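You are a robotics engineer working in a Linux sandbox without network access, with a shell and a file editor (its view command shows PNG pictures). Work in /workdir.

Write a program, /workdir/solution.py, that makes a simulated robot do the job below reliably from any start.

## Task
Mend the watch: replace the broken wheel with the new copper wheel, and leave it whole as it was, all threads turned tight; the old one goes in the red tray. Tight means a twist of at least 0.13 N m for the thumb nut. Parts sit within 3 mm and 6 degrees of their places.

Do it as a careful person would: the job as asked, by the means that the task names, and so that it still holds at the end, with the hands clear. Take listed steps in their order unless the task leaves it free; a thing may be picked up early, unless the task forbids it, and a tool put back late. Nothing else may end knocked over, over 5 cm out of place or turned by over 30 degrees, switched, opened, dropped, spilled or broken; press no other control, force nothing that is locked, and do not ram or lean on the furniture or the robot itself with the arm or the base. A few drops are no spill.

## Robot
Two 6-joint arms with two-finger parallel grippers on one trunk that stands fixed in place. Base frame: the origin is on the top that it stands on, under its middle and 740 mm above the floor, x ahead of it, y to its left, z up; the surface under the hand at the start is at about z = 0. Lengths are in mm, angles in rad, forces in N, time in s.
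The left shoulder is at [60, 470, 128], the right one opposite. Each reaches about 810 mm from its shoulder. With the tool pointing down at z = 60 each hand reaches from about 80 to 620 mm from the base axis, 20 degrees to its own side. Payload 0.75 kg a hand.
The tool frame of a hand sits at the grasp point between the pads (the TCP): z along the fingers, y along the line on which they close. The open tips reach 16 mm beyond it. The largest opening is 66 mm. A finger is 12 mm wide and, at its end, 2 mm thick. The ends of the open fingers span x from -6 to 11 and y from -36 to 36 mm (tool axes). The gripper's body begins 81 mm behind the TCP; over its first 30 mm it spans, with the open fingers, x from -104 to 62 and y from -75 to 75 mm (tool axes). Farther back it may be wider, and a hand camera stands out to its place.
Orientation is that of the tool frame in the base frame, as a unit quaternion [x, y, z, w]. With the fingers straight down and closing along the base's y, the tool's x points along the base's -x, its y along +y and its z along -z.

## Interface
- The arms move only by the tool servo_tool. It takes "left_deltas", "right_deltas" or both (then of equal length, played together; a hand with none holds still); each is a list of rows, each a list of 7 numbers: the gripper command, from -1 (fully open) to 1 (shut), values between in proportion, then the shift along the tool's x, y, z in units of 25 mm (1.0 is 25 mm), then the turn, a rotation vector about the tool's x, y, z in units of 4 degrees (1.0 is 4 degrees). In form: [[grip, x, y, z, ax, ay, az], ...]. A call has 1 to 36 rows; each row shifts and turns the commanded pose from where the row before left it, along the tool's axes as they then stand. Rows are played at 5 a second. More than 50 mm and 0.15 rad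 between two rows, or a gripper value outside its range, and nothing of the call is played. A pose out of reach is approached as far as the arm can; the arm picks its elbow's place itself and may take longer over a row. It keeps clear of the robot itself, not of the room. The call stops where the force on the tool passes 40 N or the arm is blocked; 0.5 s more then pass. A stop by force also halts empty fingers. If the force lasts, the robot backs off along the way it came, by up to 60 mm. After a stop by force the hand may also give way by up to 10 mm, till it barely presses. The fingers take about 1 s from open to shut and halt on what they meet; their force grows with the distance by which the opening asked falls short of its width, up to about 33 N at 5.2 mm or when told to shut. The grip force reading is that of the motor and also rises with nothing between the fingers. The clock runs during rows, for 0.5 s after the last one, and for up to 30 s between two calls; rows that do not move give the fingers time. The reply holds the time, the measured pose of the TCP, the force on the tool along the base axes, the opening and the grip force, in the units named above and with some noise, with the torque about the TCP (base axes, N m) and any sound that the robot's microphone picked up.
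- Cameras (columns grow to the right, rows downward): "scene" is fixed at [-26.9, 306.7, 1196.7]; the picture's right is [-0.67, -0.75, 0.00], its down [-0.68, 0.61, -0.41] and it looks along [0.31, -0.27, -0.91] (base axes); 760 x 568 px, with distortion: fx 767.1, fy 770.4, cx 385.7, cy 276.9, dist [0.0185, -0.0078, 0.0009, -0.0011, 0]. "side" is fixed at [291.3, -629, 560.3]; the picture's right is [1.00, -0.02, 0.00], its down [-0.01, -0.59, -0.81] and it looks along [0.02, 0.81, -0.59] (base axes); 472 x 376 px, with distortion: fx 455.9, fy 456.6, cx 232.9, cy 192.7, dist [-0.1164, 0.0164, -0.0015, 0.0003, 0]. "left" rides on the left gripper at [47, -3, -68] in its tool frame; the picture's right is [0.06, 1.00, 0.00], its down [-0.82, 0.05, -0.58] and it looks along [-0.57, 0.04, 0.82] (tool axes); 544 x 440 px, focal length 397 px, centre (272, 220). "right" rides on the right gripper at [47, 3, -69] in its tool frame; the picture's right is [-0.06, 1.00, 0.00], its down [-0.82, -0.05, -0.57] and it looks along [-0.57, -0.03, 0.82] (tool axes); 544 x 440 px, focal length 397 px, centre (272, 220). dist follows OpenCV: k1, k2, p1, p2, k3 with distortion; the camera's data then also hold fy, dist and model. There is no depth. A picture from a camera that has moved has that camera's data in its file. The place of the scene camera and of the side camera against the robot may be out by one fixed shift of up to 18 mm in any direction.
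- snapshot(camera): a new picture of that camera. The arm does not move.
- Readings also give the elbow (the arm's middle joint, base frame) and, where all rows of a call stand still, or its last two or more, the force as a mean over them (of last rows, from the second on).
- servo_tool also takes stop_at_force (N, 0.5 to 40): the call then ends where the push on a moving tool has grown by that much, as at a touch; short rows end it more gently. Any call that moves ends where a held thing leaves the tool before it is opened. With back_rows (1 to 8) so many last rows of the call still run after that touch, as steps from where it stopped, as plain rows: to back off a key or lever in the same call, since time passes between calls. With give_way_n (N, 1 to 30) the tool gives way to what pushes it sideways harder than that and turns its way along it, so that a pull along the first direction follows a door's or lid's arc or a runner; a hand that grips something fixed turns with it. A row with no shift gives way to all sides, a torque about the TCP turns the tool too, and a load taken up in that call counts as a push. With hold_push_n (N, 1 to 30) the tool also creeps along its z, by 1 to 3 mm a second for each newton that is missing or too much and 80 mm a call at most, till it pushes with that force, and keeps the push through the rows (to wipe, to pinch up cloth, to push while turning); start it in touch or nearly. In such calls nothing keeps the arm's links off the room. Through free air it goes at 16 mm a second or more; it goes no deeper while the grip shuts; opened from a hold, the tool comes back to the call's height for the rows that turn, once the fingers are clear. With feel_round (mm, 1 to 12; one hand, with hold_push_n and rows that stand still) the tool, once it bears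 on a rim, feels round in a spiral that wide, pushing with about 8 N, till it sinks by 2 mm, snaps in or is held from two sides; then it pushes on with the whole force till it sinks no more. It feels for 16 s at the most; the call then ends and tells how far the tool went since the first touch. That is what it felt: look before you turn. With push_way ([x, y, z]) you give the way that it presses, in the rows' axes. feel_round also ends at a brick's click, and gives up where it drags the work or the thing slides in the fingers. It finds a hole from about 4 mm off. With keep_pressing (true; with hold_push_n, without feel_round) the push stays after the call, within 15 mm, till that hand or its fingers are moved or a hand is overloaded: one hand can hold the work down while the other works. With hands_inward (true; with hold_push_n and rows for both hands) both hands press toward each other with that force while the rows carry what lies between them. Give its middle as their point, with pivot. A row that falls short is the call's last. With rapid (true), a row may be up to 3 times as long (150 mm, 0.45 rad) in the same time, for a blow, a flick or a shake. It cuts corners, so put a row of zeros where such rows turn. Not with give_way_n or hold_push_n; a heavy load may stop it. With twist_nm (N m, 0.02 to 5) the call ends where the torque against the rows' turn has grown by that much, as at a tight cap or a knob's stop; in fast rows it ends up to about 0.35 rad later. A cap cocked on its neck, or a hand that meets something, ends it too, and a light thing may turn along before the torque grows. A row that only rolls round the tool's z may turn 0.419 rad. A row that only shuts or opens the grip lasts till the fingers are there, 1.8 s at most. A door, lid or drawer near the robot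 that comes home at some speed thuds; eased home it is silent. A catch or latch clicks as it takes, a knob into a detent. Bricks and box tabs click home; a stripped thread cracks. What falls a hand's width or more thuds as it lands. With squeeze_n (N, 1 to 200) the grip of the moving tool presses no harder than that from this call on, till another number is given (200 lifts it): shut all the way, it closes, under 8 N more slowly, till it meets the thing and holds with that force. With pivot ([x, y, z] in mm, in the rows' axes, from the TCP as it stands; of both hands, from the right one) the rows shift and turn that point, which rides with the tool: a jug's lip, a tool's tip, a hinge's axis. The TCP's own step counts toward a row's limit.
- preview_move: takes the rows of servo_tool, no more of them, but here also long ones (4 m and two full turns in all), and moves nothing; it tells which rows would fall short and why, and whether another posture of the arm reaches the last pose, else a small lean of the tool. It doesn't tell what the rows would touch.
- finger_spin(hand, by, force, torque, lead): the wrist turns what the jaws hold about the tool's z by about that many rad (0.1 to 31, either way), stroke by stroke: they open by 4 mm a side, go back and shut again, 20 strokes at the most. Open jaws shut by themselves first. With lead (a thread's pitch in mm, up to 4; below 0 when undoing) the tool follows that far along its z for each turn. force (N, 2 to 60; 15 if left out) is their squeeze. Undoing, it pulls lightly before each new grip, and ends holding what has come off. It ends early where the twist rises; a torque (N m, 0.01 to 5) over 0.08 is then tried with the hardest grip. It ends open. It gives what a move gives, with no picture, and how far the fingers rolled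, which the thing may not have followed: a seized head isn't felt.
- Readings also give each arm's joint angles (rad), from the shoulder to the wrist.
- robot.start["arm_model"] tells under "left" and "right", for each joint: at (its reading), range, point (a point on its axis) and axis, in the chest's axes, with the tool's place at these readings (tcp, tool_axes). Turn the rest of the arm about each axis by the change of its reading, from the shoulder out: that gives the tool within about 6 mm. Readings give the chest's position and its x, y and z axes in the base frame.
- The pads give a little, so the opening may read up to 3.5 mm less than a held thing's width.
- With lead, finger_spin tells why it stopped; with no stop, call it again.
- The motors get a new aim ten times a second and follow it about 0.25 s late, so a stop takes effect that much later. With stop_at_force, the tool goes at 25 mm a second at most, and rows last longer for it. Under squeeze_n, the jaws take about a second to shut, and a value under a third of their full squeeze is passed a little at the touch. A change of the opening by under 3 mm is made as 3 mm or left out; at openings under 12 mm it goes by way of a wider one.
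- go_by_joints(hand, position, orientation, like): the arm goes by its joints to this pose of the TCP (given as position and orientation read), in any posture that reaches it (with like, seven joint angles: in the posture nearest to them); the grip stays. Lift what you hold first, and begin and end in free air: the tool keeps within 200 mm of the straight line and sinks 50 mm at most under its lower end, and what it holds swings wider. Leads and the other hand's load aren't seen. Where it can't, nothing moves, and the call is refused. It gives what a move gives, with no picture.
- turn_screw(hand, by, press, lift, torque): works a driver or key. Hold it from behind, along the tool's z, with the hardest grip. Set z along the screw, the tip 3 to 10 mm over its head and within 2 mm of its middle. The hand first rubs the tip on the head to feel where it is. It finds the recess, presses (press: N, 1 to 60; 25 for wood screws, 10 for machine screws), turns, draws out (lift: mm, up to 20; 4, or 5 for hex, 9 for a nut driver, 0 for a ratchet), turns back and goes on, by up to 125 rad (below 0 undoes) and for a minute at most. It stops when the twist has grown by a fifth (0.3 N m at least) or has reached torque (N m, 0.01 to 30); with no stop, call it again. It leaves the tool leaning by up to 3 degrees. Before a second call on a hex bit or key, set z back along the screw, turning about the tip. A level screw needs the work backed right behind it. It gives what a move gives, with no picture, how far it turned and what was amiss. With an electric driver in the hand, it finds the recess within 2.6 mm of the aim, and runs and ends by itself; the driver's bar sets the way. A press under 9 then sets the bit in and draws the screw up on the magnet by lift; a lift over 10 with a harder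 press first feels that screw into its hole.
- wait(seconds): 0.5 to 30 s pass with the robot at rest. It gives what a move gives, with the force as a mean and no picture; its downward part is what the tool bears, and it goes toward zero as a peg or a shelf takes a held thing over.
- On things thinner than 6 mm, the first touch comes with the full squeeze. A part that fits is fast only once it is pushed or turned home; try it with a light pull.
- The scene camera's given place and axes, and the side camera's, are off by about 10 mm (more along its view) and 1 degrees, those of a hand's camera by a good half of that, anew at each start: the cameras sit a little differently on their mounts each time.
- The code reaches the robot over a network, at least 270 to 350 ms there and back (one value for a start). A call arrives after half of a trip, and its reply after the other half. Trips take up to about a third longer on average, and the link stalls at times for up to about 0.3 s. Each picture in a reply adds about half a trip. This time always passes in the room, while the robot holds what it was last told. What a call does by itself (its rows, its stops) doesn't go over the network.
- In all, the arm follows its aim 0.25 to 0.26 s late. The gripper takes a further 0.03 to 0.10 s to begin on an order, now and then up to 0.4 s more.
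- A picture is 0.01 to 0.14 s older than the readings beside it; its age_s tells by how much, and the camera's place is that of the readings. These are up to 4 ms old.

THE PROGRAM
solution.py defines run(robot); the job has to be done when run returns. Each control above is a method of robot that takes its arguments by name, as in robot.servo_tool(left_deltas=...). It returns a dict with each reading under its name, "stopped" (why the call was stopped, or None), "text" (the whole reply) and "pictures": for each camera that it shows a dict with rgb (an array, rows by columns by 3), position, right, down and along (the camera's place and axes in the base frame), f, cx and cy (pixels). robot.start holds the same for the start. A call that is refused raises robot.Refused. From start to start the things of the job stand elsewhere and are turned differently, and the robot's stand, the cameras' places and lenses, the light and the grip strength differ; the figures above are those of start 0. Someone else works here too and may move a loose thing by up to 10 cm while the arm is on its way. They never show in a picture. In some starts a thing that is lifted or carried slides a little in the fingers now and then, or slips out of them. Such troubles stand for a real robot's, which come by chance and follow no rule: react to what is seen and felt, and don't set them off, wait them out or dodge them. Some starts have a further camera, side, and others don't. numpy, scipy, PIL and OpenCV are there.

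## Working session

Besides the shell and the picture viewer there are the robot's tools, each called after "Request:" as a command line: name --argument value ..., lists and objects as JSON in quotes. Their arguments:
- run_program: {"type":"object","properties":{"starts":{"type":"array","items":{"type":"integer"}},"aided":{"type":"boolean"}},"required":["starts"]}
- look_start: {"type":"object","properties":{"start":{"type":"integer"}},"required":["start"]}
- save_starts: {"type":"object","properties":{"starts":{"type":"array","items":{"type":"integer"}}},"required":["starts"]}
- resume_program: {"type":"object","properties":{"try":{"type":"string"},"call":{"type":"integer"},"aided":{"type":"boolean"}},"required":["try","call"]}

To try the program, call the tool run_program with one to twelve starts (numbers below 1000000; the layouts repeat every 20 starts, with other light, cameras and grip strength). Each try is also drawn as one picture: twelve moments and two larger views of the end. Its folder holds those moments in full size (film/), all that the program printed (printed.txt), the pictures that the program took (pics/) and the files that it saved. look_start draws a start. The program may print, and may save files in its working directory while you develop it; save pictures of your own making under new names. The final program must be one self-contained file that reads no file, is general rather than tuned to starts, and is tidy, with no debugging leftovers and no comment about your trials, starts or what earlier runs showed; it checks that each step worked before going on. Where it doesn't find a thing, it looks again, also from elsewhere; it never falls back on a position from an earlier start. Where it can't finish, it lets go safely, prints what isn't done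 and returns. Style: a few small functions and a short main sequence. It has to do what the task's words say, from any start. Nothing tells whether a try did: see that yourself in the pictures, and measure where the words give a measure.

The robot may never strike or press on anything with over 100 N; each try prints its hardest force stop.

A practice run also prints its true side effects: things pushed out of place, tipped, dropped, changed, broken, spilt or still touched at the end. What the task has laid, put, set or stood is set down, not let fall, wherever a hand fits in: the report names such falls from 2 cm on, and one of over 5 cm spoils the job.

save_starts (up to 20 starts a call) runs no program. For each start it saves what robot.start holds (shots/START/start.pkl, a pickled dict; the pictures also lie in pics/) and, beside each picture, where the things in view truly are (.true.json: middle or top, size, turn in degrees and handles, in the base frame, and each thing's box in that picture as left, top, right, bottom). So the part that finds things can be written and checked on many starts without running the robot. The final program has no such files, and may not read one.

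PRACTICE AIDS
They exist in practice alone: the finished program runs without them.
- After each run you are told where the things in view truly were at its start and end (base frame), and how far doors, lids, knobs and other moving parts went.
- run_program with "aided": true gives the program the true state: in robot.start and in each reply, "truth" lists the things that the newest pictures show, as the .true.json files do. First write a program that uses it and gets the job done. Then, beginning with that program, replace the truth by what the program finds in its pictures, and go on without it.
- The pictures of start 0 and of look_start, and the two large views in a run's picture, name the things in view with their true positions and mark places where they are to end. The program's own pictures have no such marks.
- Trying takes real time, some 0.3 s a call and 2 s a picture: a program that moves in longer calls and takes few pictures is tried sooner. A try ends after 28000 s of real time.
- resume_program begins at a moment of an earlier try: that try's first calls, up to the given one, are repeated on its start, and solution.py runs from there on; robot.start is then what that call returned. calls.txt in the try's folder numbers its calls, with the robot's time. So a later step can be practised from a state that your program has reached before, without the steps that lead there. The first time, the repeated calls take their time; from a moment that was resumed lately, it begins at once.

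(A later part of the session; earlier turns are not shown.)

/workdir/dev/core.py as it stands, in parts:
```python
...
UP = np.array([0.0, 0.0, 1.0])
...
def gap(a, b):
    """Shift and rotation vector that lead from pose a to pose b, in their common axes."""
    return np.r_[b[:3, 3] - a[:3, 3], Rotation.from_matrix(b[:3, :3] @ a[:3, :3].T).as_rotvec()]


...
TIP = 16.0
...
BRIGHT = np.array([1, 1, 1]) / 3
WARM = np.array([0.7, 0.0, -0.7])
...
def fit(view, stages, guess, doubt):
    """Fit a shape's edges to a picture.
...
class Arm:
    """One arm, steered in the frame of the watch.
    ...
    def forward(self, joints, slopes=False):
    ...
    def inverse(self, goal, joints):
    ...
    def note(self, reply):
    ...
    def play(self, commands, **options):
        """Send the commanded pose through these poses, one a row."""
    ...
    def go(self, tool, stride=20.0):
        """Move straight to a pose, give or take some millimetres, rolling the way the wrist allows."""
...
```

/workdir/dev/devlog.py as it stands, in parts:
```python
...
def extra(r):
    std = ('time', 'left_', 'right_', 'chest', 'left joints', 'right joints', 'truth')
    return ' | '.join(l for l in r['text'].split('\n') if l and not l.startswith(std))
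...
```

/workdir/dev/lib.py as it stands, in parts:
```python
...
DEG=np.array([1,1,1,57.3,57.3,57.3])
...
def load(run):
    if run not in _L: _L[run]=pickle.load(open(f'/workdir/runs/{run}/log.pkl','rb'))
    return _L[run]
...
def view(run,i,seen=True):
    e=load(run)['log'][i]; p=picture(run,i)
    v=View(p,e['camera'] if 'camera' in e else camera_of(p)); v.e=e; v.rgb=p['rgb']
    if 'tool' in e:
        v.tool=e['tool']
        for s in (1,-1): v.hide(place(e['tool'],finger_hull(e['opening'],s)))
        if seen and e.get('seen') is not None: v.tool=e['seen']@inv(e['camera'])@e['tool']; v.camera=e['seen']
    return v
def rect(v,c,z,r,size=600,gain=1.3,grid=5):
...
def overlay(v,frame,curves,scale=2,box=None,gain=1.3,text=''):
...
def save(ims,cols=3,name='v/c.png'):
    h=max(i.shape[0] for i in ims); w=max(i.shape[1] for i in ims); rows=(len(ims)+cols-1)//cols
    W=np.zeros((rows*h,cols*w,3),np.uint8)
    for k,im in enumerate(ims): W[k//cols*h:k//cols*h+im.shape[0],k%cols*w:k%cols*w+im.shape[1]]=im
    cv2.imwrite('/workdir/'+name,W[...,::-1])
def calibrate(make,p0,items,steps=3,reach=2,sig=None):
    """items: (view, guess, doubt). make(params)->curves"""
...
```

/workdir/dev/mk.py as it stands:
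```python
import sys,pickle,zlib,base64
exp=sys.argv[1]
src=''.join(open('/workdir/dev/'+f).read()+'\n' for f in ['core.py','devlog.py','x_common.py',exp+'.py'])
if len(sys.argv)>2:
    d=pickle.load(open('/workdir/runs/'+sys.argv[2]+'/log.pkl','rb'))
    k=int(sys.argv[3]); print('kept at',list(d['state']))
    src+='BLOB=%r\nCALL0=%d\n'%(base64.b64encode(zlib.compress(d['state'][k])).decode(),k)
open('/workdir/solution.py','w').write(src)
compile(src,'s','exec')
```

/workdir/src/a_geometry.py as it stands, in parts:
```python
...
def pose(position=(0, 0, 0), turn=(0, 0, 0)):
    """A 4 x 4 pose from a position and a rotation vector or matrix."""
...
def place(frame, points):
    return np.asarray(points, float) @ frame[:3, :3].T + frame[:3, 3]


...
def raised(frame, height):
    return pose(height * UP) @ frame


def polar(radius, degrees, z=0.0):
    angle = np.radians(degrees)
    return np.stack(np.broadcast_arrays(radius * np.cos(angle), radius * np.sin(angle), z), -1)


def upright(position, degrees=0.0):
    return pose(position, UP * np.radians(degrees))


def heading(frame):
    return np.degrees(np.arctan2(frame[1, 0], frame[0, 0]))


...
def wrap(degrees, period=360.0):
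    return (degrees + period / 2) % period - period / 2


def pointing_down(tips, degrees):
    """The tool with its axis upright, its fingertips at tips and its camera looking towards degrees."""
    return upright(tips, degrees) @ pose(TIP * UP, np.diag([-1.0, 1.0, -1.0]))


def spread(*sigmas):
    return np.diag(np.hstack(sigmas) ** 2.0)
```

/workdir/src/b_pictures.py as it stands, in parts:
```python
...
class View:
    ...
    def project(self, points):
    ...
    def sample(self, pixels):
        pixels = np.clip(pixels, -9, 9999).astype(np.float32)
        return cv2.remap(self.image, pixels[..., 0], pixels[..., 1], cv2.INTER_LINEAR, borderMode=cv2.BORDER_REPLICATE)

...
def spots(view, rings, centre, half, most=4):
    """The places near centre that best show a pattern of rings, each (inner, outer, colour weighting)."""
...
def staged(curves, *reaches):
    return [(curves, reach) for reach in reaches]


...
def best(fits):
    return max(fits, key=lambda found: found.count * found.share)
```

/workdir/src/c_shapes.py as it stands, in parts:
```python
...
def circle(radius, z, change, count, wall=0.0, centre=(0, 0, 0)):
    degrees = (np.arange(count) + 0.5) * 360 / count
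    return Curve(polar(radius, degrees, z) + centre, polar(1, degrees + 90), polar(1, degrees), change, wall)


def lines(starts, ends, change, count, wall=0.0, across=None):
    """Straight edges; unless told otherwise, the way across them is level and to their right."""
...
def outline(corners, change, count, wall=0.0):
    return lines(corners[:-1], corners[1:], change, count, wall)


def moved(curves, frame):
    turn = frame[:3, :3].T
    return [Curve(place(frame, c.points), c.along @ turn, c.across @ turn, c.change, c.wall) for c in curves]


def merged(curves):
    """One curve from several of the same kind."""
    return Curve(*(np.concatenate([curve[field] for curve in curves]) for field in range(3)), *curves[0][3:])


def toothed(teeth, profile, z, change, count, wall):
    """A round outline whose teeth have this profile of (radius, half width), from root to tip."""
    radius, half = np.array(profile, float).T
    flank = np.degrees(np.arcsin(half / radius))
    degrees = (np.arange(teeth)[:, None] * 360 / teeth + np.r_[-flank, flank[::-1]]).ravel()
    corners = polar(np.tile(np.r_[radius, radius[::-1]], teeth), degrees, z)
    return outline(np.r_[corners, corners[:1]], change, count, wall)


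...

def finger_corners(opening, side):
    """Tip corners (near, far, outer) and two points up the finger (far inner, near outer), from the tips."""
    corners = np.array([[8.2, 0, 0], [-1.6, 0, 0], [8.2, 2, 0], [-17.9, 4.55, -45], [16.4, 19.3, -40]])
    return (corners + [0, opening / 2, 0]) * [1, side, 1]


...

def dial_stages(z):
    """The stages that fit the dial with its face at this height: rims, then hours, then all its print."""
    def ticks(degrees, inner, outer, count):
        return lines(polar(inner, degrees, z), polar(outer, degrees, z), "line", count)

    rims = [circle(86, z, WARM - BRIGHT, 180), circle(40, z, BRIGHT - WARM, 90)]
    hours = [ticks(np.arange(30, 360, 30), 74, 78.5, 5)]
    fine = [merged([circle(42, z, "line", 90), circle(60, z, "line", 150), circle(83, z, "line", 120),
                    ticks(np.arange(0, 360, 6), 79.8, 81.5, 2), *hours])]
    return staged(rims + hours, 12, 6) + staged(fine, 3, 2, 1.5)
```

View /workdir/v/c.png

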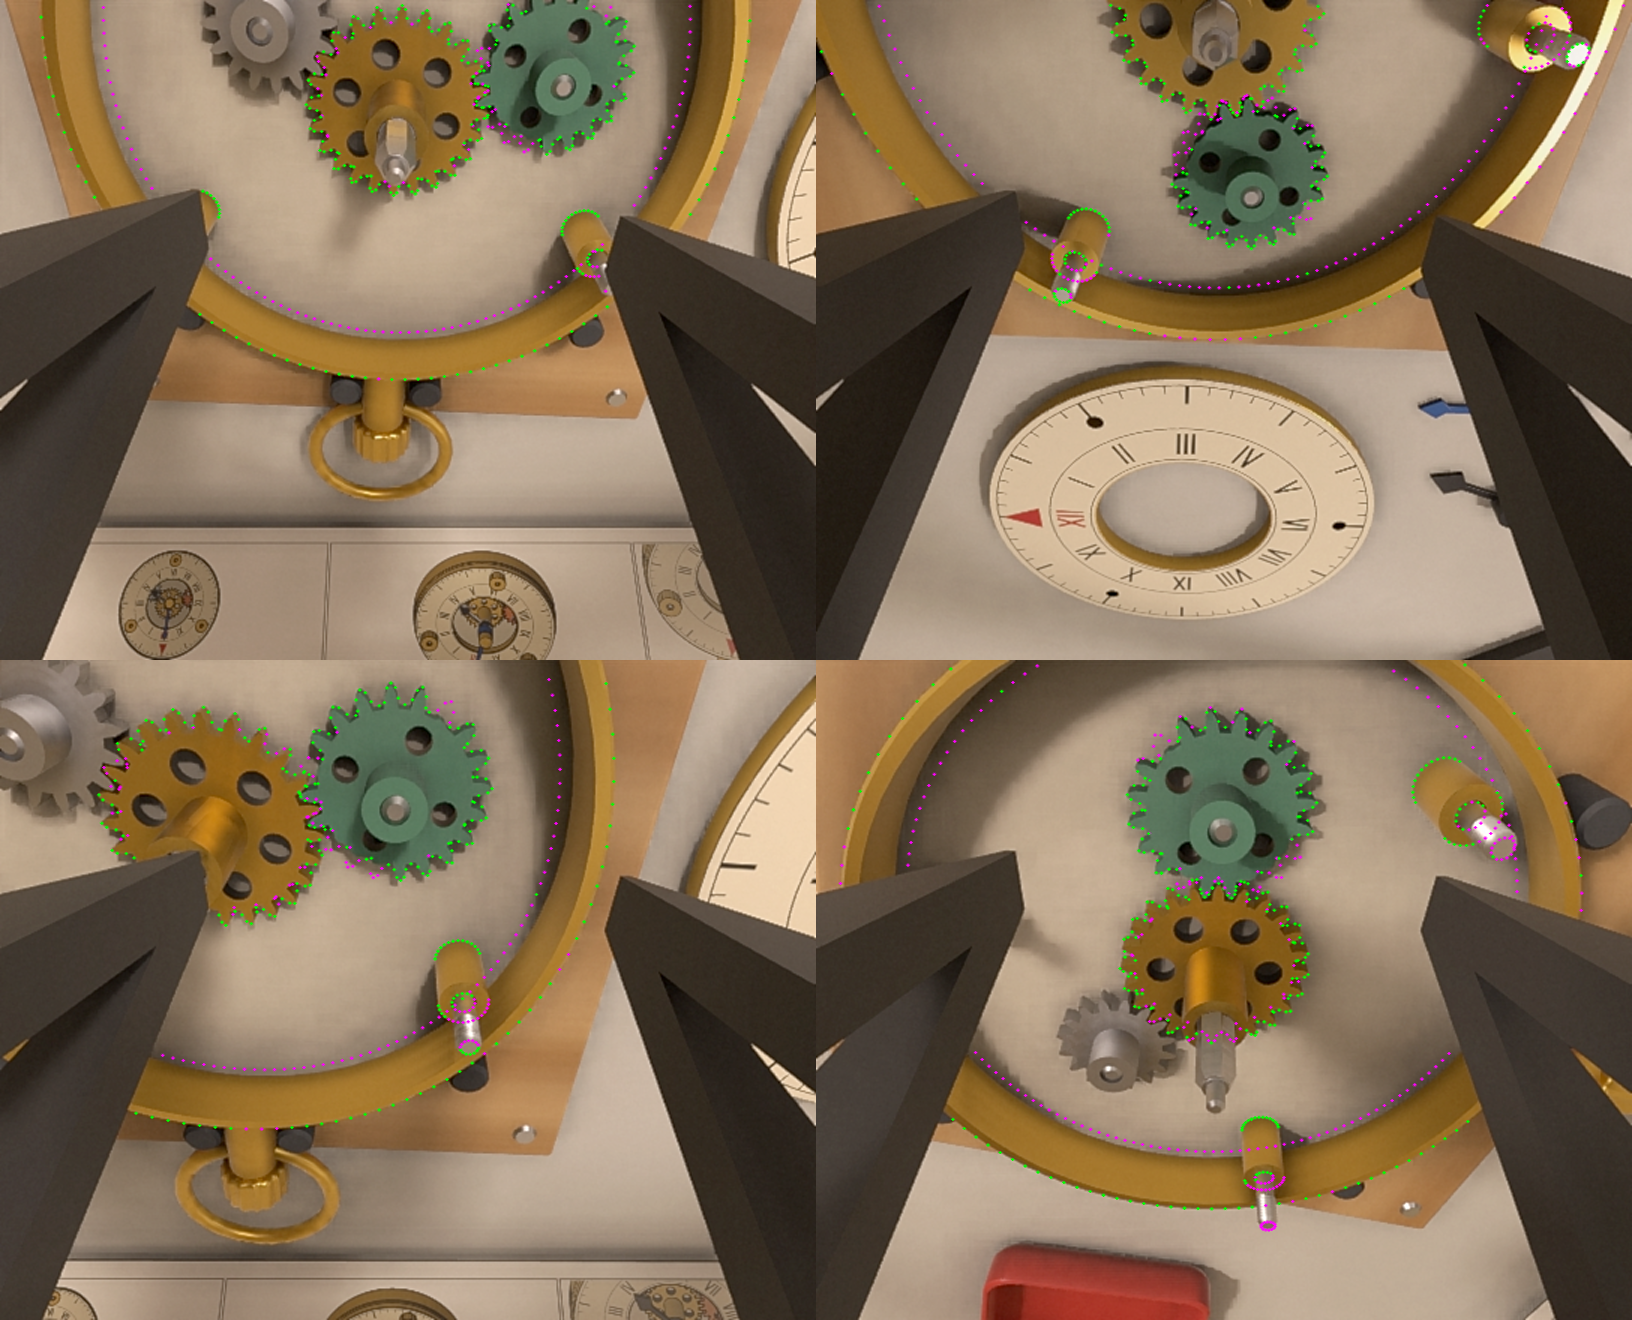

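```bash
cd /workdir/dev; cat > t12.py <<'E'
from lib import *
R13='013_start0'
STUDS=polar(72,np.array([60,180,-60]))
def mk(p):
    return [circle(p[0],p[1],-WARM,120),circle(p[2],p[4],WARM,160),
      merged([circle(p[3],p[5],-WARM,30,p[5]-p[4],c) for c in STUDS]),
      merged([circle(p[6],p[5],WARM,14,0,c) for c in STUDS]),
      toothed(24,[(p[7],p[8]),(24,p[9]),(p[10],p[11])],p[13],-WARM,1,p[12]),
      merged([circle(p[14],p[13],WARM,16,0,c) for c in polar(p[15],p[16]*5+np.arange(6)*60)]),
      moved([toothed(20,[(p[7]-4,p[8]),(20,p[9]),(p[10]-4,p[11])],p[13]-12,RED,1,p[12])],upright(polar(44,105,12),6+p[17]*3))[0]]
p0=[88.8,30.7,85,6.5,12,32,3,21.7,1.6,1.3,25.8,.55,4.5,17,3.7,14.7,3.4,0]
it=[(view(R13,i),pose((.6,-.5,0)),spread(1,1,.25,.003,.003,.005)) for i in (137,140,143,146,149,152,155)]
p,P=calibrate(mk,p0,it,steps=5,reach=3,sig=[2,2,3,1,1,2,1,1,1,1,1,1,1,1,1,1,1,1])
for F in P: print(gap(np.eye(4),F)*DEG)
save([overlay(v,F,mk(p),1.3) for (v,_,_),F in [list(zip(it,P))[k] for k in (1,6)]]+[overlay(view(R13,i),np.eye(4),[],1.3) for i in (120,124)],2)
E
python3 t12.py
```

```text
params [88.72 30.06 84.81  6.53 11.55 31.33  3.   21.74  1.56  1.32 25.79  0.54  4.31 16.24  3.69 14.69  2.96  0.  ] +- [0.09 0.18 0.07 0.05 0.16 0.17 0.07 0.05 0.58 0.58 0.04 0.56 0.16 0.14 0.02 0.03 0.02 0.03]
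shares [0.77 0.79 0.74 0.71 0.71 0.78 0.73]
[ 0.7  -0.54 -0.27  0.12 -0.07  0.07]
[ 0.88 -0.49 -0.11  0.09 -0.    0.2 ]
[ 0.45 -0.52 -0.09  0.05 -0.    0.05]
[ 0.36 -0.49  0.12 -0.01  0.06  0.13]
[ 0.32 -0.63 -0.17  0.03  0.04  0.1 ]
[ 0.93 -0.64  0.12 -0.04 -0.1   0.17]
[ 0.82 -0.51  0.3  -0.   -0.02  0.17]
```

View /workdir/v/c.png

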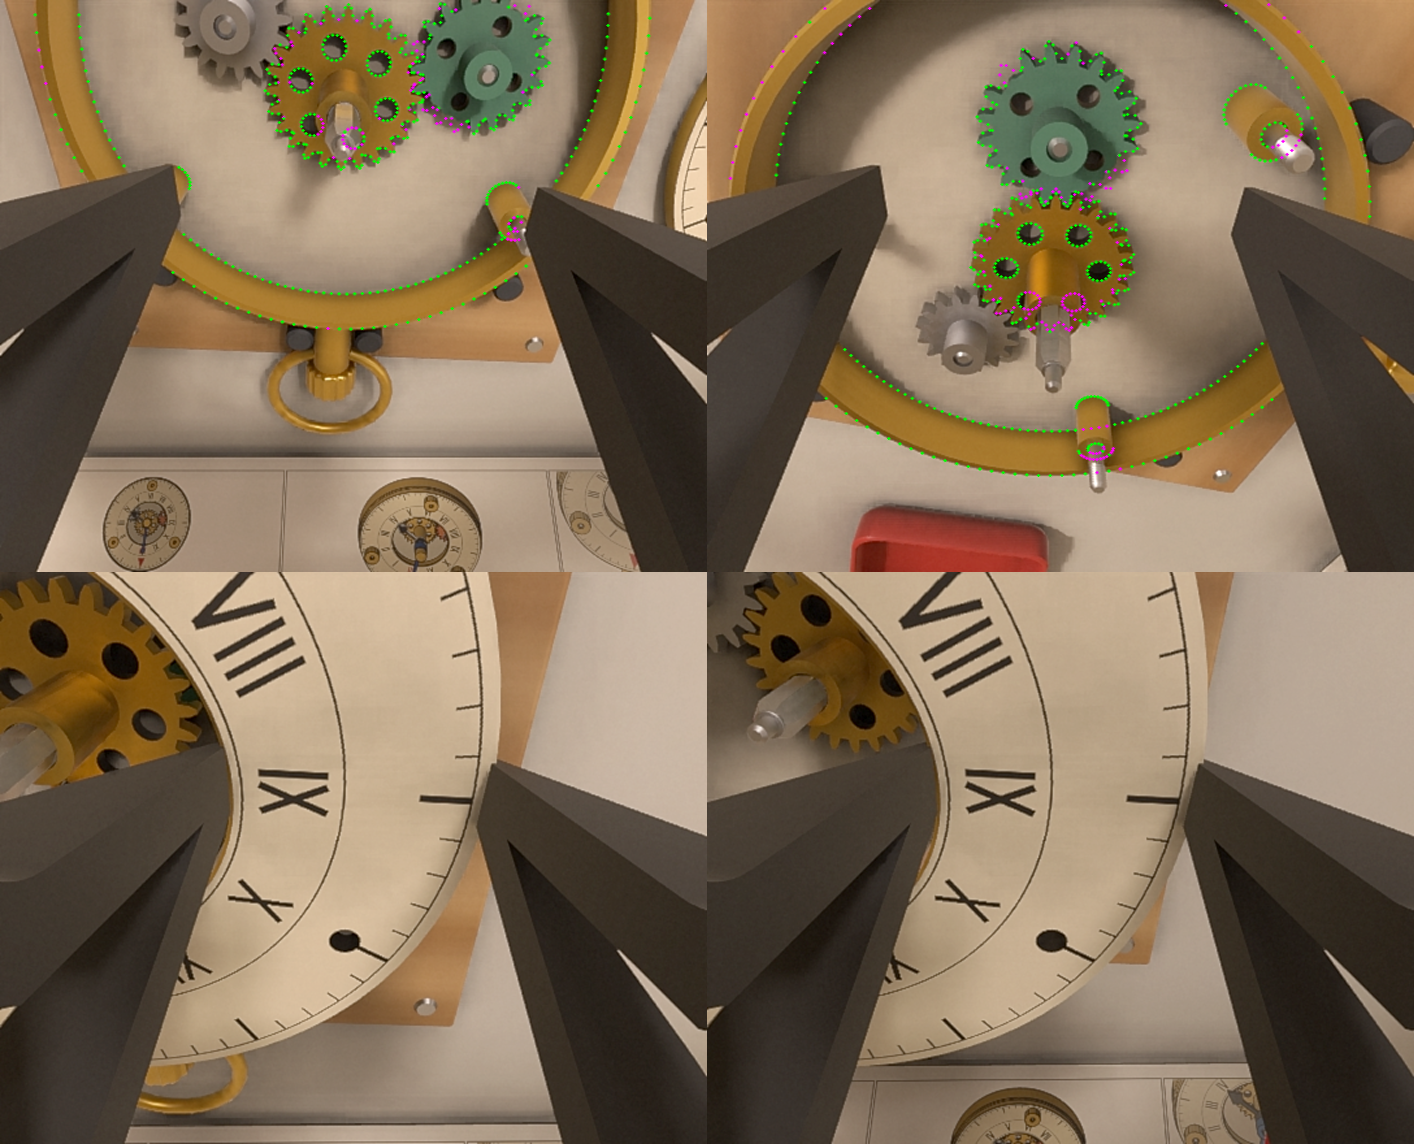

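```bash
cd /workdir; cat > dev/e11.py <<'E'
def main(robot):
    out = open('out.txt', 'w')
    def pr(*a): print(*a, file=out, flush=True)
    rng = np.random.default_rng(1)
    for side, s in (('left', 1), ('right', -1)):
        a = Arm(robot, side, np.eye(4))
        def jd(): return (a.joints - a.inverse(a.command, a.joints)) * 1e3
        P = pointing_down((320, 400 * s, 190), 0)
        a.go(P, 40)
        r = robot.go_by_joints(hand=side, position=P[:3, 3].tolist(), orientation=Rotation.from_matrix(P[:3, :3]).as_quat().tolist(), like=a.reply[side + '_joint angles'])
        a.note(r); a.command = P; pr('gbj', jd(), gap(P, a.reading)[:3], extra(r))
        a.play([P] * 3); pr('still', jd(), gap(P, a.reading)[:3])
        for p in [(300, 250, 120), (330, 60, 140), (150, 100, 60), (400, 250, 60)]:
            for d in (1, -1):
                Q = pointing_down((p[0], p[1] * s, p[2]), 0); q = a.inverse(Q, a.joints)
                a.sag = np.zeros(6); a.go(a.forward(q - d * 0.04 * np.array([1, 1, -1, 1, 1, 1])), 30)
                a.play([a.forward(q - d * t * 0.04 * np.array([1, 1, -1, 1, 1, 1])) for t in np.linspace(1, 0, 12)]); pr(p, d, jd())
        a.play([raised(a.command, 4 * k) for k in range(1, 12)], stop_at_force=0.5); pr('stop', a.reply['stopped'], a.reading[:3, 3], extra(a.reply))
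        a.command = a.forward(a.joints)
        a.play([a.command] * 3); pr('still', jd(), a.reading[:3, 3])
        for p in [(300, 250, 120), (330, 60, 140)]:
            for d in (1, -1):
                Q = pointing_down((p[0], p[1] * s, p[2]), 0); q = a.inverse(Q, a.joints)
                a.sag = np.zeros(6); a.go(a.forward(q - d * 0.04 * np.array([1, 1, -1, 1, 1, 1])), 30)
                a.play([a.forward(q - d * t * 0.04 * np.array([1, 1, -1, 1, 1, 1])) for t in np.linspace(1, 0, 12)]); pr(p, d, jd())
        a.go(P, 40)
E
python3 dev/mk.py e11
```

```text
(no output)
```

Request:
run_program --starts '[1,2]' --aided true

```text
start 1: the program ran to its end; ended at 145 s after 60 calls; force stops 0; side effects: none; picture: runs/015_start1/film.png
truly, at the start (base frame, mm): brass centre wheel middle [318.0, -40.0, 27.0], turned -90.0 degrees; copper wheel middle [295.0, -345.0, 9.0], turned -26.0 degrees; small steel wheel middle [298.0, -75.0, 21.0], turned 71.0 degrees; dial ring middle [318.0, -40.0, 36.0], turned -90.0 degrees; short hour hand middle [309.0, -56.0, 46.0], turned 150.0 degrees; long minute hand middle [343.0, -40.0, 56.0], turned -90.0 degrees; thumb nut middle [354.0, -102.0, 45.0], turned -90.0 degrees; thumb nut middle [354.0, 22.0, 45.0], turned -90.0 degrees; thumb nut middle [246.0, -40.0, 45.0], turned -90.0 degrees; centre cap middle [318.0, -40.0, 68.0], turned -90.0 degrees; broken wheel middle [307.0, 3.0, 21.0], turned -66.0 degrees; watch scrap top [342.0, -245.0, 4.0], turned 4.0 degrees; watch case middle [358.0, -40.0, 38.0], turned -90.0 degrees; red tray middle [342.0, -245.0, 10.0], turned 4.0 degrees; leaflet middle [615.0, -65.0, 133.0], turned -88.0 degrees; green plug middle [407.0, 418.0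, 6.0], turned -90.0 degrees
truly, at the end (base frame, mm): brass centre wheel middle [318.0, -40.0, 27.0], turned -90.0 degrees; copper wheel middle [295.0, -345.0, 9.0], turned -26.0 degrees; small steel wheel middle [298.0, -75.0, 21.0], turned 71.0 degrees; dial ring middle [318.0, -40.0, 36.0], turned -90.0 degrees; short hour hand middle [309.0, -56.0, 46.0], turned 150.0 degrees; long minute hand middle [343.0, -40.0, 56.0], turned -90.0 degrees; thumb nut middle [354.0, -102.0, 45.0], turned -90.0 degrees; thumb nut middle [354.0, 22.0, 45.0], turned -90.0 degrees; thumb nut middle [246.0, -40.0, 45.0], turned -90.0 degrees; centre cap middle [318.0, -40.0, 68.0], turned -90.0 degrees; broken wheel middle [307.0, 3.0, 21.0], turned -66.0 degrees; watch scrap top [342.0, -245.0, 4.0], turned 4.0 degrees; green lead middle [286.0, 440.0, 2.0]; green plug middle [407.0, 418.0, 6.0], turned -90.0 degrees; green plug middle [407.0, 462.0, 6.0], turned -90.0 degrees; green lead middle [286.0, 525.0, 2.0]

start 2: the program ran to its end; ended at 145 s after 60 calls; force stops 0; side effects: none; picture: runs/015_start2/film.png
truly, at the start (base frame, mm): brass centre wheel middle [368.0, 10.0, 27.0], turned -90.0 degrees; copper wheel middle [278.0, -196.0, 9.0], turned 112.0 degrees; small steel wheel middle [348.0, -25.0, 21.0], turned 71.0 degrees; dial ring middle [368.0, 10.0, 36.0], turned -90.0 degrees; short hour hand middle [359.0, -6.0, 46.0], turned 150.0 degrees; long minute hand middle [393.0, 10.0, 56.0], turned -90.0 degrees; thumb nut middle [404.0, -52.0, 45.0], turned -90.0 degrees; thumb nut middle [404.0, 73.0, 45.0], turned -90.0 degrees; thumb nut middle [296.0, 10.0, 45.0], turned -90.0 degrees; centre cap middle [368.0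, 10.0, 68.0], turned -90.0 degrees; broken wheel middle [357.0, 53.0, 21.0], turned -66.0 degrees; watch scrap top [437.0, -167.0, 4.0], turned 30.0 degrees; red tray middle [437.0, -167.0, 10.0], turned 30.0 degrees; watch case middle [408.0, 10.0, 38.0], turned -90.0 degrees; leaflet middle [656.0, -17.0, 133.0], turned -89.0 degrees; green plug middle [457.0, 468.0, 6.0], turned -90.0 degrees
truly, at the end (base frame, mm): brass centre wheel middle [368.0, 10.0, 27.0], turned -90.0 degrees; copper wheel middle [220.0, -190.0, 9.0], turned 111.0 degrees; small steel wheel middle [348.0, -25.0, 21.0], turned 71.0 degrees; dial ring middle [368.0, 10.0, 36.0], turned -90.0 degrees; short hour hand middle [359.0, -6.0, 46.0], turned 150.0 degrees; long minute hand middle [393.0, 10.0, 56.0], turned -90.0 degrees; thumb nut middle [404.0, -52.0, 45.0], turned -90.0 degrees; thumb nut middle [404.0, 73.0, 45.0], turned -90.0 degrees; thumb nut middle [296.0, 10.0, 45.0], turned -90.0 degrees; centre cap middle [368.0, 10.0, 68.0], turned -90.0 degrees; broken wheel middle [357.0, 53.0, 21.0], turned -66.0 degrees; watch scrap top [437.0, -167.0, 4.0], turned 30.0 degrees; green lead middle [336.0, 490.0, 2.0]; green plug middle [457.0, 468.0, 6.0], turned -90.0 degrees; red tray middle [437.0, -167.0, 10.0], turned 30.0 degrees; watch case middle [408.0, 10.0, 38.0], turned -90.0 degrees
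```

```bash
cd /workdir; cut -c1-330 runs/015_start1/out.txt; sed -n 1,16p runs/015_start2/out.txt | cut -c1-100
```

```text
gbj [-3.64  0.56  5.99  2.69 -1.56 -5.92] [-0.9  0.7 -1.9] 
still [-3.22  4.14  6.03  2.97 -0.39 -5.72] [-0.9  0.5 -2.9]
(300, 250, 120) 1 [-3.89 -0.45 15.71 -3.86 -2.31  0.91]
(300, 250, 120) -1 [ 0.58 23.92 -2.34  4.37  4.78 -3.19]
(330, 60, 140) 1 [-1.46  5.75 12.05 -5.74 -3.11 -5.09]
(330, 60, 140) -1 [ 4.89 31.92  1.49  0.09  1.41  2.45]
(150, 100, 60) 1 [  1.56   0.82  14.27 -10.33  -5.67   2.02]
(150, 100, 60) -1 [ 4.69 27.67 -0.99  4.04  3.66  4.26]
(400, 250, 60) 1 [-2.33 -0.93 19.18  1.42 -9.   -6.89]
(400, 250, 60) -1 [ 4.62 27.71  1.33  3.34  5.31  3.66]
stop stopped in row 2 (left hand): the force on the tool changed by as much as was asked; the commanded pose now lies on the row's line, as far along as the tool got [397.3 249.9  65.1] stopped in row 2 (left hand): the force on the tool changed by as much as was asked; the commanded pose now lies on the row's line, as far along
still [ 0.02 -0.09  7.96  3.44 -9.63 -3.77] [396.3 249.8  63. ]
(300, 250, 120) 1 [ -6.58 -15.77  21.08  -2.98 -16.74  -5.08]
(300, 250, 120) -1 [ 5.36  0.21  7.87 -1.7  -7.32  3.68]
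(330, 60, 140) 1 [  1.36 -22.47  34.68 -14.99 -24.33   5.59]
(330, 60, 140) -1 [ 3.44 12.36 13.15 -4.04 -6.7  -0.17]
gbj [-1.47  1.75 -0.72 -2.3   5.88  1.18] [-1.1  0.6 -0.3] 
still [-1.19  2.27 -0.02 -2.4   6.02  1.32] [-1.2  0.5 -0.6]
(300, 250, 120) 1 [-3.31  1.84 13.14 -0.07 -4.83  0.63]
(300, 250, 120) -1 [ 4.74 23.9  -2.96  2.29  7.28  2.27]
(330, 60, 140) 1 [-3.79  9.38  7.06  0.78  4.07  0.79]
(330, 60, 140) -1 [ 3.14 33.6   1.46  2.42  2.12  1.21]
(150, 100, 60) 1 [-2.45  4.53  8.3  -4.19  1.86 -0.87]
(150, 100, 60) -1 [ 4.49 25.57  1.17  1.13  4.17  4.37]
(400, 250, 60) 1 [-1.68  1.67 17.21 -1.97 -5.38 -2.93]
(400, 250, 60) -1 [ 2.81 30.1  -0.08  3.1   5.55  2.72]
stop stopped in row 2 (right hand): the force on the tool changed by as much as was asked; the commanded pose now lies on the row's line, as far along as the tool got [ 399.  -251.6   65.7] stopped in row 2 (right hand): the force on the tool changed by as much as was asked; the commanded pose now lies on the row's line, as far 
still [-1.1   0.23  1.48 -0.06 -1.57 -1.54] [ 398.6 -251.3   65.2]
(300, 250, 120) 1 [ -5.93 -13.77  20.25   2.41 -16.1   -2.09]
(300, 250, 120) -1 [-1.85  9.74 -0.22  1.58 -6.07  1.09]
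(330, 60, 140) 1 [-8.13 -9.17 15.05  5.42 -9.97 -5.97]
(330, 60, 140) -1 [ 0.68 17.42  7.31  8.31 -5.39 -3.67]
gbj [-5.43  0.7  15.19  2.99 -2.46 -7.5 ] [-2.6  1.6 -4.7] 
still [-5.21  0.41 14.74  2.87 -3.12 -7.38] [-2.4  1.5 -4.5]
(300, 250, 120) 1 [-2.07  3.76 15.23 -3.31 -2.29  1.17]
(300, 250, 120) -1 [ 3.51 21.45 -0.44 -0.2   5.07  5.95]
(330, 60, 140) 1 [-3.55  5.79 17.94 -1.21 -6.3  -5.89]
(330, 60, 140) -1 [ 2.77 37.02 -1.57  5.03  3.63  1.6 ]
(150, 100, 60) 1 [-3.59  1.96 13.75 -2.98 -6.   -5.8 ]
(150, 100, 60) -1 [ 2.58 26.66  1.79  4.23  0.33  3.61]
(400, 250, 60) 1 [-7.32  2.27 18.48  1.54 -2.77 -9.57]
(400, 250, 60) -1 [ 4.33 27.23 -1.16  8.29  2.72  6.3 ]
stop stopped in row 2 (left hand): the force on the tool changed by as much as was asked; the comman
still [-0.59  0.34  3.19 -0.3  -0.34 -0.23] [396.9 248.5  65.6]
(300, 250, 120) 1 [ -7.04 -20.72  30.13 -10.48 -14.43  -3.64]
(300, 250, 120) -1 [ 1.78  7.83  3.1  -4.77  2.76  3.32]
(330, 60, 140) 1 [ -0.52 -19.03  37.83 -15.22 -17.64  -1.51]
(330, 60, 140) -1 [  5.51   6.54  29.89  -7.84 -12.96   0.34]
```

```bash
cd /workdir; grep -h -i "stopped" runs/01[0-3]_start0/printed.txt | cut -c1-520 | head -8; grep -n -A12 "stopped" runs/012_start0/printed.txt | cut -c1-170 | head -24
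```

```text
167 pull l t364 tips [32.74 63.27 55.72] lean [0.73 0.42] yaw 117.5 cmd- [ 0.11  0.11 -0.06] F [-2.3, 2.9, 0.0] Tz -0.02 o 0.0 23.6 stopped in row 4 (left hand): the held thing left the tool; the commanded pose is now the measured one
253 turn l t589 tips [36.69 64.99 44.12] lean [0.06 0.11] yaw -81.4 cmd- [ 1.01 -0.94  1.91] F [-2.9, 4.5, 0.7] Tz -0.15 o 19.6 8.2 stopped in row 10 (left hand): the torque grew by the amount asked; the commanded pose is now the measured one
256 undone l t626 tips [ 35.8  -62.39  54.2 ] lean [-0.09 -0.17] yaw -106.4 cmd- [0.5  1.24 6.68] F [-0.7, 0.7, 0.3] Tz 0.0 o 0.0 25.3 stopped in row 7 (left hand): the held thing left the tool; the commanded pose is now the measured one
288 lift l t695 tips [ 0.46 61.9  69.04] lean [0.67 0.98] yaw 1.3 cmd- [0.52 0.22 4.43] F [-1.2, 1.4, -0.7] Tz -0.03 o 0.0 25.4 stopped in row 10 (left hand): the held thing left the tool; the commanded pose is now the measured one
18:256 undone l t626 tips [ 35.8  -62.39  54.2 ] lean [-0.09 -0.17] yaw -106.4 cmd- [0.5  1.24 6.68] F [-0.7, 0.7, 0.3] Tz 0.0 o 0.0 25.3 stopped in row 7 (left hand): th
19-[([353.0, -2.0, 49.0], 15.0, 0), ([120.0, 153.0, 5.0], 15.0, 0), ([121.0, 211.0, 5.0], 2.0, 0)]
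20-257 lift l t630 tips [ 35.67 -62.39  65.28] lean [ 0.02 -0.11] yaw -106.3 cmd- [0.62 1.24 7.57] F [6.4, -9.2, 2.4] Tz 0.04 o 0.0 25.8 
21-[([353.0, -2.0, 49.0], 15.0, 0), ([120.0, 153.0, 5.0], 15.0, 0), ([121.0, 211.0, 5.0], 2.0, 0)]
22-264 down l t645 tips [-198.42  201.91   -0.32] lean [-0.05 -0.13] yaw -0.4 cmd- [-0.02  0.16  1.7 ] F [0.1, -1.7, 0.1] Tz -0.08 o 0.0 26.2 
23-   sight 97 0.99 179 [ 1.05 -1.24 -0.1   0.21  0.24 -0.07]
24-   sight 99 0.99 175 [-0.12  0.26  0.03 -0.   -0.01 -0.04]
25-279 at l t678 tips [ 1.86 63.87 34.09] lean [0.05 0.02] yaw 0.1 cmd- [ 1.07 -0.39  4.4 ] F [0.1, -1.7, -0.2] Tz -0.05 o 66.0 0.2 
26-280 shut l t680 tips [ 1.48 63.38 34.35] lean [-0.14  0.17] yaw 0.4 cmd- [1.47 0.01 4.2 ] F [-0.4, 0.5, -1.4] Tz 0.1 o 44.6 33.4 
27-282 lift l t684 tips [ 1.4  63.22 37.94] lean [-0.01  0.28] yaw 0.6 cmd- [0.75 0.23 6.82] F [1.4, -1.6, -2.5] Tz 0.0 o 44.5 33.0 
28-[([317.0, 61.0, 39.0], -90.0, 1)]
29-284 lift l t687 tips [ 1.35 62.97 42.47] lean [0.29 0.55] yaw 0.8 cmd- [0.67 0.41 7.87] F [6.2, -9.0, -4.3] Tz 0.13 o 44.5 33.0 
30-[([317.0, 61.0, 43.0], -90.0, 3)]
--
33:288 lift l t695 tips [ 0.46 61.9  69.04] lean [0.67 0.98] yaw 1.3 cmd- [0.52 0.22 4.43] F [-1.2, 1.4, -0.7] Tz -0.03 o 0.0 25.4 stopped in row 10 (left hand): the held
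34-[([317.0, 57.0, 48.0], -89.0, 8)]
35-293  l t704 tips [  0.96 274.82   6.36] lean [-0.18  0.11] yaw -0.1 cmd- [2.21 0.02 3.58] F [-1.1, 0.2, -2.8] Tz -0.03 o 0.0 26.1 
36-[([317.0, 57.0, 48.0], -89.0, 8)]
37-294 down l t708 tips [  1.76 275.24  -0.15] lean [-0.13 -0.15] yaw 0.1 cmd- [ 2.3  -0.34  2.42] F [-3.3, 1.6, 2.8] Tz 0.02 o 0.0 25.6 
38-[([317.0, 57.0, 48.0], -89.0, 8)]
39-[{'name': 'brass centre wheel', 'centre': [318.0, 59.0, 27.0], 'size': [52.0, 52.0, 29.0], 'yaw': -90.0, 'tilt': 0, 'foot_top_z': [12.0, 41.0]}, {'name': 'copper wheel
40-[279, 289, 320]
```

```bash
cd /workdir/src; python3 - <<'E'
s=open('c_shapes.py').read()
a=s.index('def toothed'); b=s.index('def finger_corners')
s=s[:a]+'''def cogs(teeth, colour):
    """The toothed edge of a wheel of module 2, with a tooth along x."""
    radius = teeth + np.array([-2.25, 0, 1.8, 1.8, 0, -2.25])
    flanks = np.degrees(np.array([-1.56, -1.32, -0.54, 0.54, 1.32, 1.56]) / radius)
    corners = polar(np.tile(radius, teeth), (np.arange(teeth)[:, None] * 360 / teeth + flanks).ravel(), 4.4)
    return outline(np.r_[corners, corners[:1]], -colour, 1, 4.4)


def hand_shape(colour, neck, widest, half, tip):
    side = np.array([[18, 1.9, 2.5], [neck, 1.9, 2.5], [widest, half, 2.5], [tip, 0, 2.5]])
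    return [circle(9, 9.7, -colour, 60, 9.7), outline(np.r_[side * [1, -1, 1], side[-2::-1]], -colour, 10, 2.3)]


def tray_shape():
    starts = np.array([[50, -30, 20], [40, 40, 20], [-50, 30, 20], [-40, -40, 20.0]])
    return [lines(starts, starts * [[1, -1, 1], [-1, 1, 1], [1, -1, 1], [-1, 1, 1]], -RED, 30, 20)]


'''+s[b:]
a=s.index('def dial_stages')
s=s[:a]+'''def dial_stages(z):
    """The stages that fit the dial with its face at this height: rims and hours, then all its print."""
    def ticks(degrees, inner, outer, count):
        return lines(polar(inner, degrees, z), polar(outer, degrees, z), "line", count)

    rims = [circle(86, z, WARM - BRIGHT, 180), circle(40, z, BRIGHT - WARM, 90)]
    hours = ticks(np.arange(30, 360, 30), 74, 78.5, 5)
    marks = [outline(np.array([[66, -6, z], [82, 0, z], [66, 6, z], [66, -6, z]]), -RED, 12)]
    fine = [merged([circle(42, z, "line", 90), circle(60, z, "line", 150), circle(83, z, "line", 120),
                    ticks(np.arange(0, 360, 6), 79.8, 81.5, 2), hours])]
    return staged(rims + marks + [hours], 20, 12, 6) + staged(fine + marks, 3, 2, 1.5)


STUDS = (60, 180, -60)
CASE = [circle(88.75, 30, -WARM, 120), circle(84.8, 11.55, WARM, 160),
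        merged([circle(6.5, 31.35, -WARM, 30, 19.8, polar(72, stud)) for stud in STUDS]),
        merged([circle(3, 31.35, WARM, 14, 0, polar(72, stud)) for stud in STUDS])]
CENTRE_WHEEL = moved([cogs(24, WARM), merged([circle(3.7, 4.4, WARM, 16, 0, polar(14.7, 14.8 + 60 * hole))
                                              for hole in range(6)])], pose(11.8 * UP))
WATCH_RINGS = [(12, 35, -BRIGHT / 2), (46, 82, BRIGHT), (92, 104, -BRIGHT / 2)]


'''
open('c_shapes.py','w').write(s)
E
cd ../dev; cat > t13.py <<'E'
from lib import *
ims=[rect(view('009_start0',4),(72,0),40,15,400,1.3,5)]
v=view('009_start0',4); f=fit(v,dial_stages(40),np.eye(4),spread([3]*3,[.02]*3)); print(f.share,f.count)
def mk(p): return dial_stages(40)[-1][0][:1]+[outline(np.array([[p[0], -p[1], 40], [p[2], 0, 40], [p[0], p[1], 40], [p[0], -p[1], 40]]), -RED, 12)]
calibrate(mk,[66,6,82],[(view('009_start0',i),np.eye(4),spread([1]*3,[.01]*3)) for i in (2,4,6,57,83)],steps=4,reach=5,sig=[3,3,3])
for s in (1,2,3,4,6,8,9,10,12,13,15,17):
    run=f'014_start{s}'; v=view(run,4); T={t['name']:t for t in v.e['r']['truth']}
    c=spots(v,WATCH_RINGS,np.array([330,0,40.]),300)
    deg=np.arange(360); red=np.log(v.sample(v.project(c[0]+polar(73,deg))[None]))[0]@RED
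    print(s,len(c),c[0]-T['dial ring']['centre'],wrap(gaussian_filter1d(red,3,mode='wrap').argmax()),end=' ')
    for name,rings,z in (('copper wheel',[(0,19,RED),(27,34,-RED)],5),('red tray',[(0,36,RED),(66,74,-RED)],10)):
        k=spots(v,rings,np.array([300,0,z*1.]),400); print(name,(k-T[name]['centre'])[:2,:2].ravel(),end=' ')
    print()
# tray shape
it=[]
mk=lambda p:[lines(*(lambda S:(S,S*[[1,-1,1],[-1,1,1],[1,-1,1],[-1,1,1]]))(np.array([[p[0],-30,p[2]],[40,p[1],p[2]],[-p[0],30,p[2]],[-40,-p[1],p[2]]])),-RED,30,p[2]-p[3])]
for s in (1,2,3,4,6,8):
    v=view(f'014_start{s}',20); c=spots(v,[(0,36,RED),(66,74,-RED)],np.r_[place(v.tool,TIP*UP)[:2],10],60)[0]
    f=best([fit(v,staged(tray_shape(),24,12,6,3),upright((*c[:2],0),t),spread(8,8,4,.02,.02,.15)) for t in range(0,180,15)]); print(f.share,f.count,f.pose[:3,3],heading(f.pose))
    it.append((v,upright((*f.pose[:2,3],0),heading(f.pose)),spread(8,8,2,.01,.01,.15)))
p,P=calibrate(mk,[50,40,20,0],it,reach=3,sig=[2,2,2,3])
save(ims+[overlay(v,F,mk(p),1) for (v,_,_),F in list(zip(it,P))[:2]])
E
python3 t13.py
```

```text
0.8728606356968215 357
params [64.56  7.   81.68] +- [0.08 0.1  0.27]
shares [0.89 0.88 0.93 0.93 0.95]
1 4 [-12.4  -2.6   4. ] -3.0 copper wheel [ -8.  -2.  68. 117.] Traceback (most recent call last):
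  File "/workdir/dev/t13.py", line 12, in <module>
    k=spots(v,rings,np.array([300,0,z*1.]),400); print(name,(k-T[name]['centre'])[:2,:2].ravel(),end=' ')
                                                               ~^^^^^^
KeyError: 'red tray'
```

View /workdir/v/c.png

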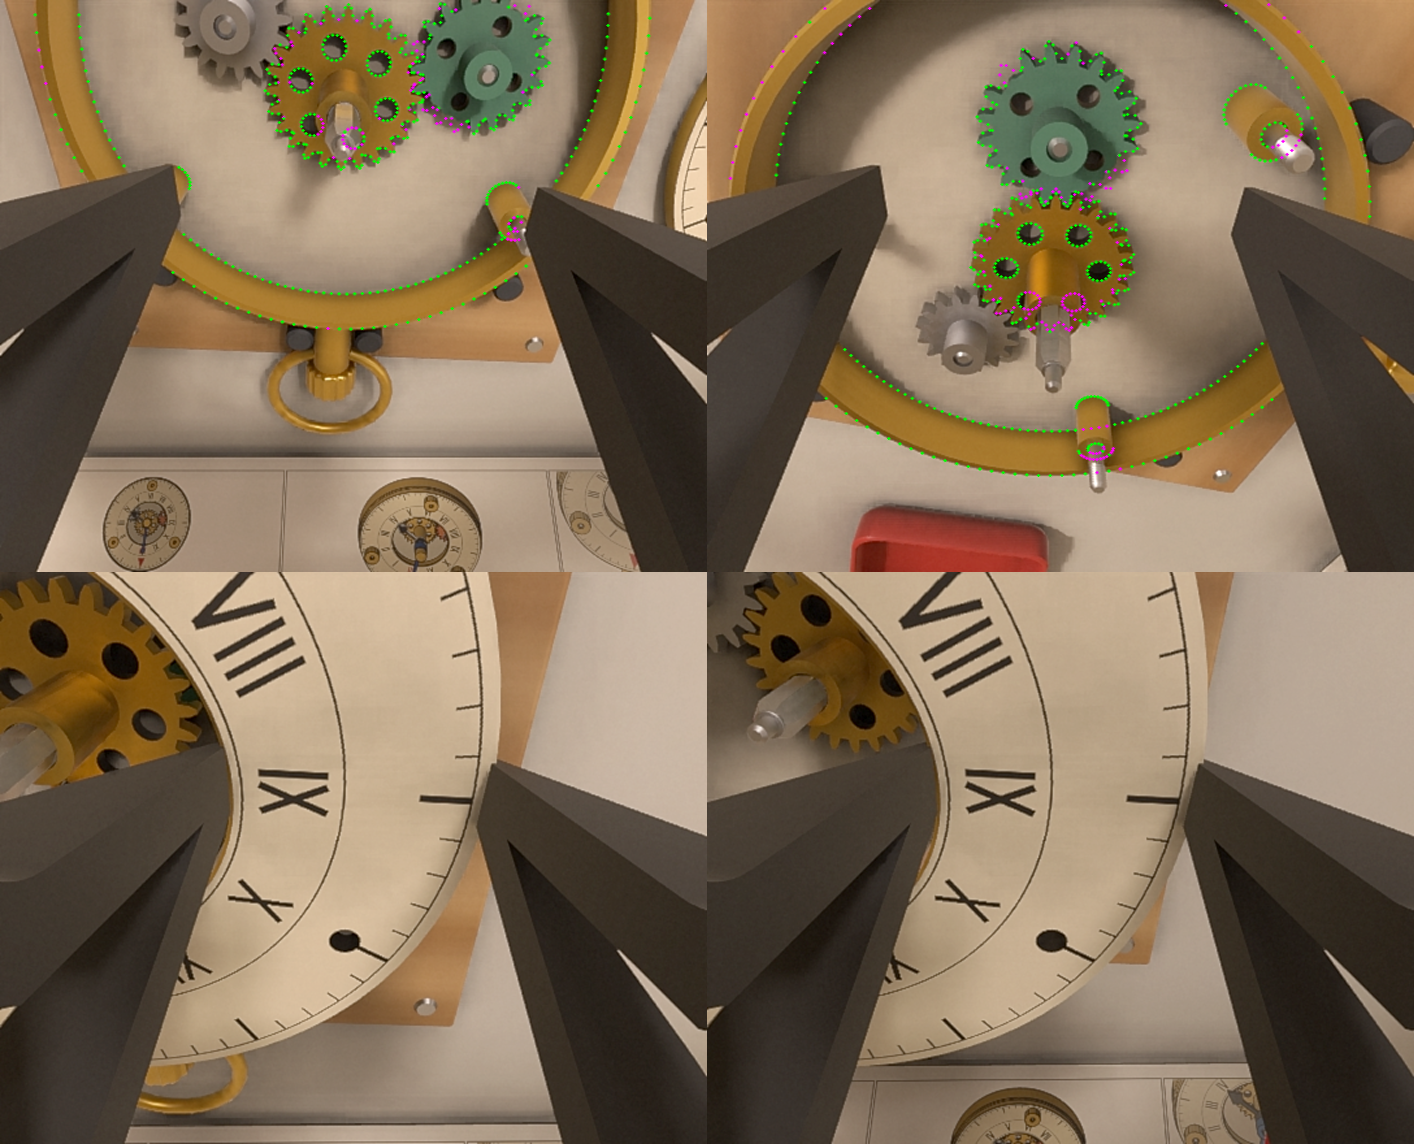

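```bash
cd /workdir/dev; sed -i 's/\[\[66, -6, z\], \[82, 0, z\], \[66, 6, z\], \[66, -6, z\]\]/[[64.6, -7, z], [81.7, 0, z], [64.6, 7, z], [64.6, -7, z]]/' ../src/c_shapes.py
python3 - <<'E'
s=open('t13.py').read()
s=s.replace("T={t['name']:t for t in v.e['r']['truth']}","import json; T={t['name']:t for t in json.load(open(f'/workdir/shots/{s}/pics/000_scene.true.json'))['things']}; T.setdefault('red tray',{'centre':[0,0,0]}); T.setdefault('copper wheel',{'centre':[0,0,0]})")
s=s.replace("save(ims+","0 and save(ims+")
open('t13.py','w').write(s)
E
python3 t13.py
```

```text
0.8997555012224939 368
params [64.56  7.   81.68] +- [0.08 0.1  0.27]
shares [0.89 0.88 0.93 0.93 0.95]
1 4 [-12.4  -2.6   4. ] -3.0 copper wheel [ -8.  -2.  68. 117.] red tray [-10.95  -1.45  55.65 118.8 ] 
2 4 [-33.8  25.4   4. ] -3.0 copper wheel [-33.  21. 145.  83.] red tray [-31.95  16.75  -9.75 281.3 ] 
3 4 [ 8.4 33.8  4. ] -3.0 copper wheel [ 11.  34. -11. -84.] red tray [ 14.05  35.3  176.85 397.9 ] 
4 4 [-13.   -3.8   4. ] -3.0 copper wheel [-11. -11.  95.   3.] red tray [-13.75 -10.75  39.9  255.65] 
6 4 [ 13.  -14.2   4. ] -1.0 copper wheel [ 20. -16. 185.   4.] red tray [  24.05  -15.8  -146.15   69.3 ] 
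8 4 [20.8 -0.6  4. ] -3.0 copper wheel [  25.   -6.   13. -124.] red tray [ 29.9   -5.8   74.3  151.45] 
9 4 [-7.2  7.8  4. ] -3.0 copper wheel [ -5.   4. 167. -66.] red tray [ -9.45   7.25  79.35 134.9 ] 
10 4 [ -2. -11.   4.] -4.0 copper wheel [  -1.  -20.   33. -156.] red tray [  3.   -23.05 -13.65 165.65] 
12 4 [-12.4  -5.8   4. ] -2.0 copper wheel [ -12.   -9.  210. -163.] red tray [ -6.25 -11.95  21.5  371.  ] 
13 4 [-30.6  14.4   4. ] -3.0 copper wheel [ -28.   11. -113.  -95.] red tray [-33.9   18.75  99.3  200.05] 
15 4 [11.   1.4  4. ] -4.0 copper wheel [  12.    2.  131. -119.] red tray [ 12.25   4.65  47.4  376.5 ] 
17 4 [-15.6  24.8   4. ] -4.0 copper wheel [-16.  22. 193.  69.] red tray [-13.25  14.7   25.6  273.7 ] 
1.0 84 [  17.31 -208.57   -2.72] 4.244659680471025
1.0 93 [  65.24 -178.59   -2.44] 29.92229131777064
1.0 82 [ -73.62 -287.94   -2.83] 11.97120751030611
0.9139784946236559 85 [  35.31 -181.75   -1.36] 68.09271770798273
1.0 88 [  88.61 -161.42   -0.77] -9.035862582725532
0.8189655172413793 95 [  -2.3  -269.54  -49.02] 97.15812225693637
params [49.91 39.75 18.94  2.1 ] +- [0.48 0.4  1.78 2.64]
shares [1.   1.   1.   1.   1.   0.06]
```

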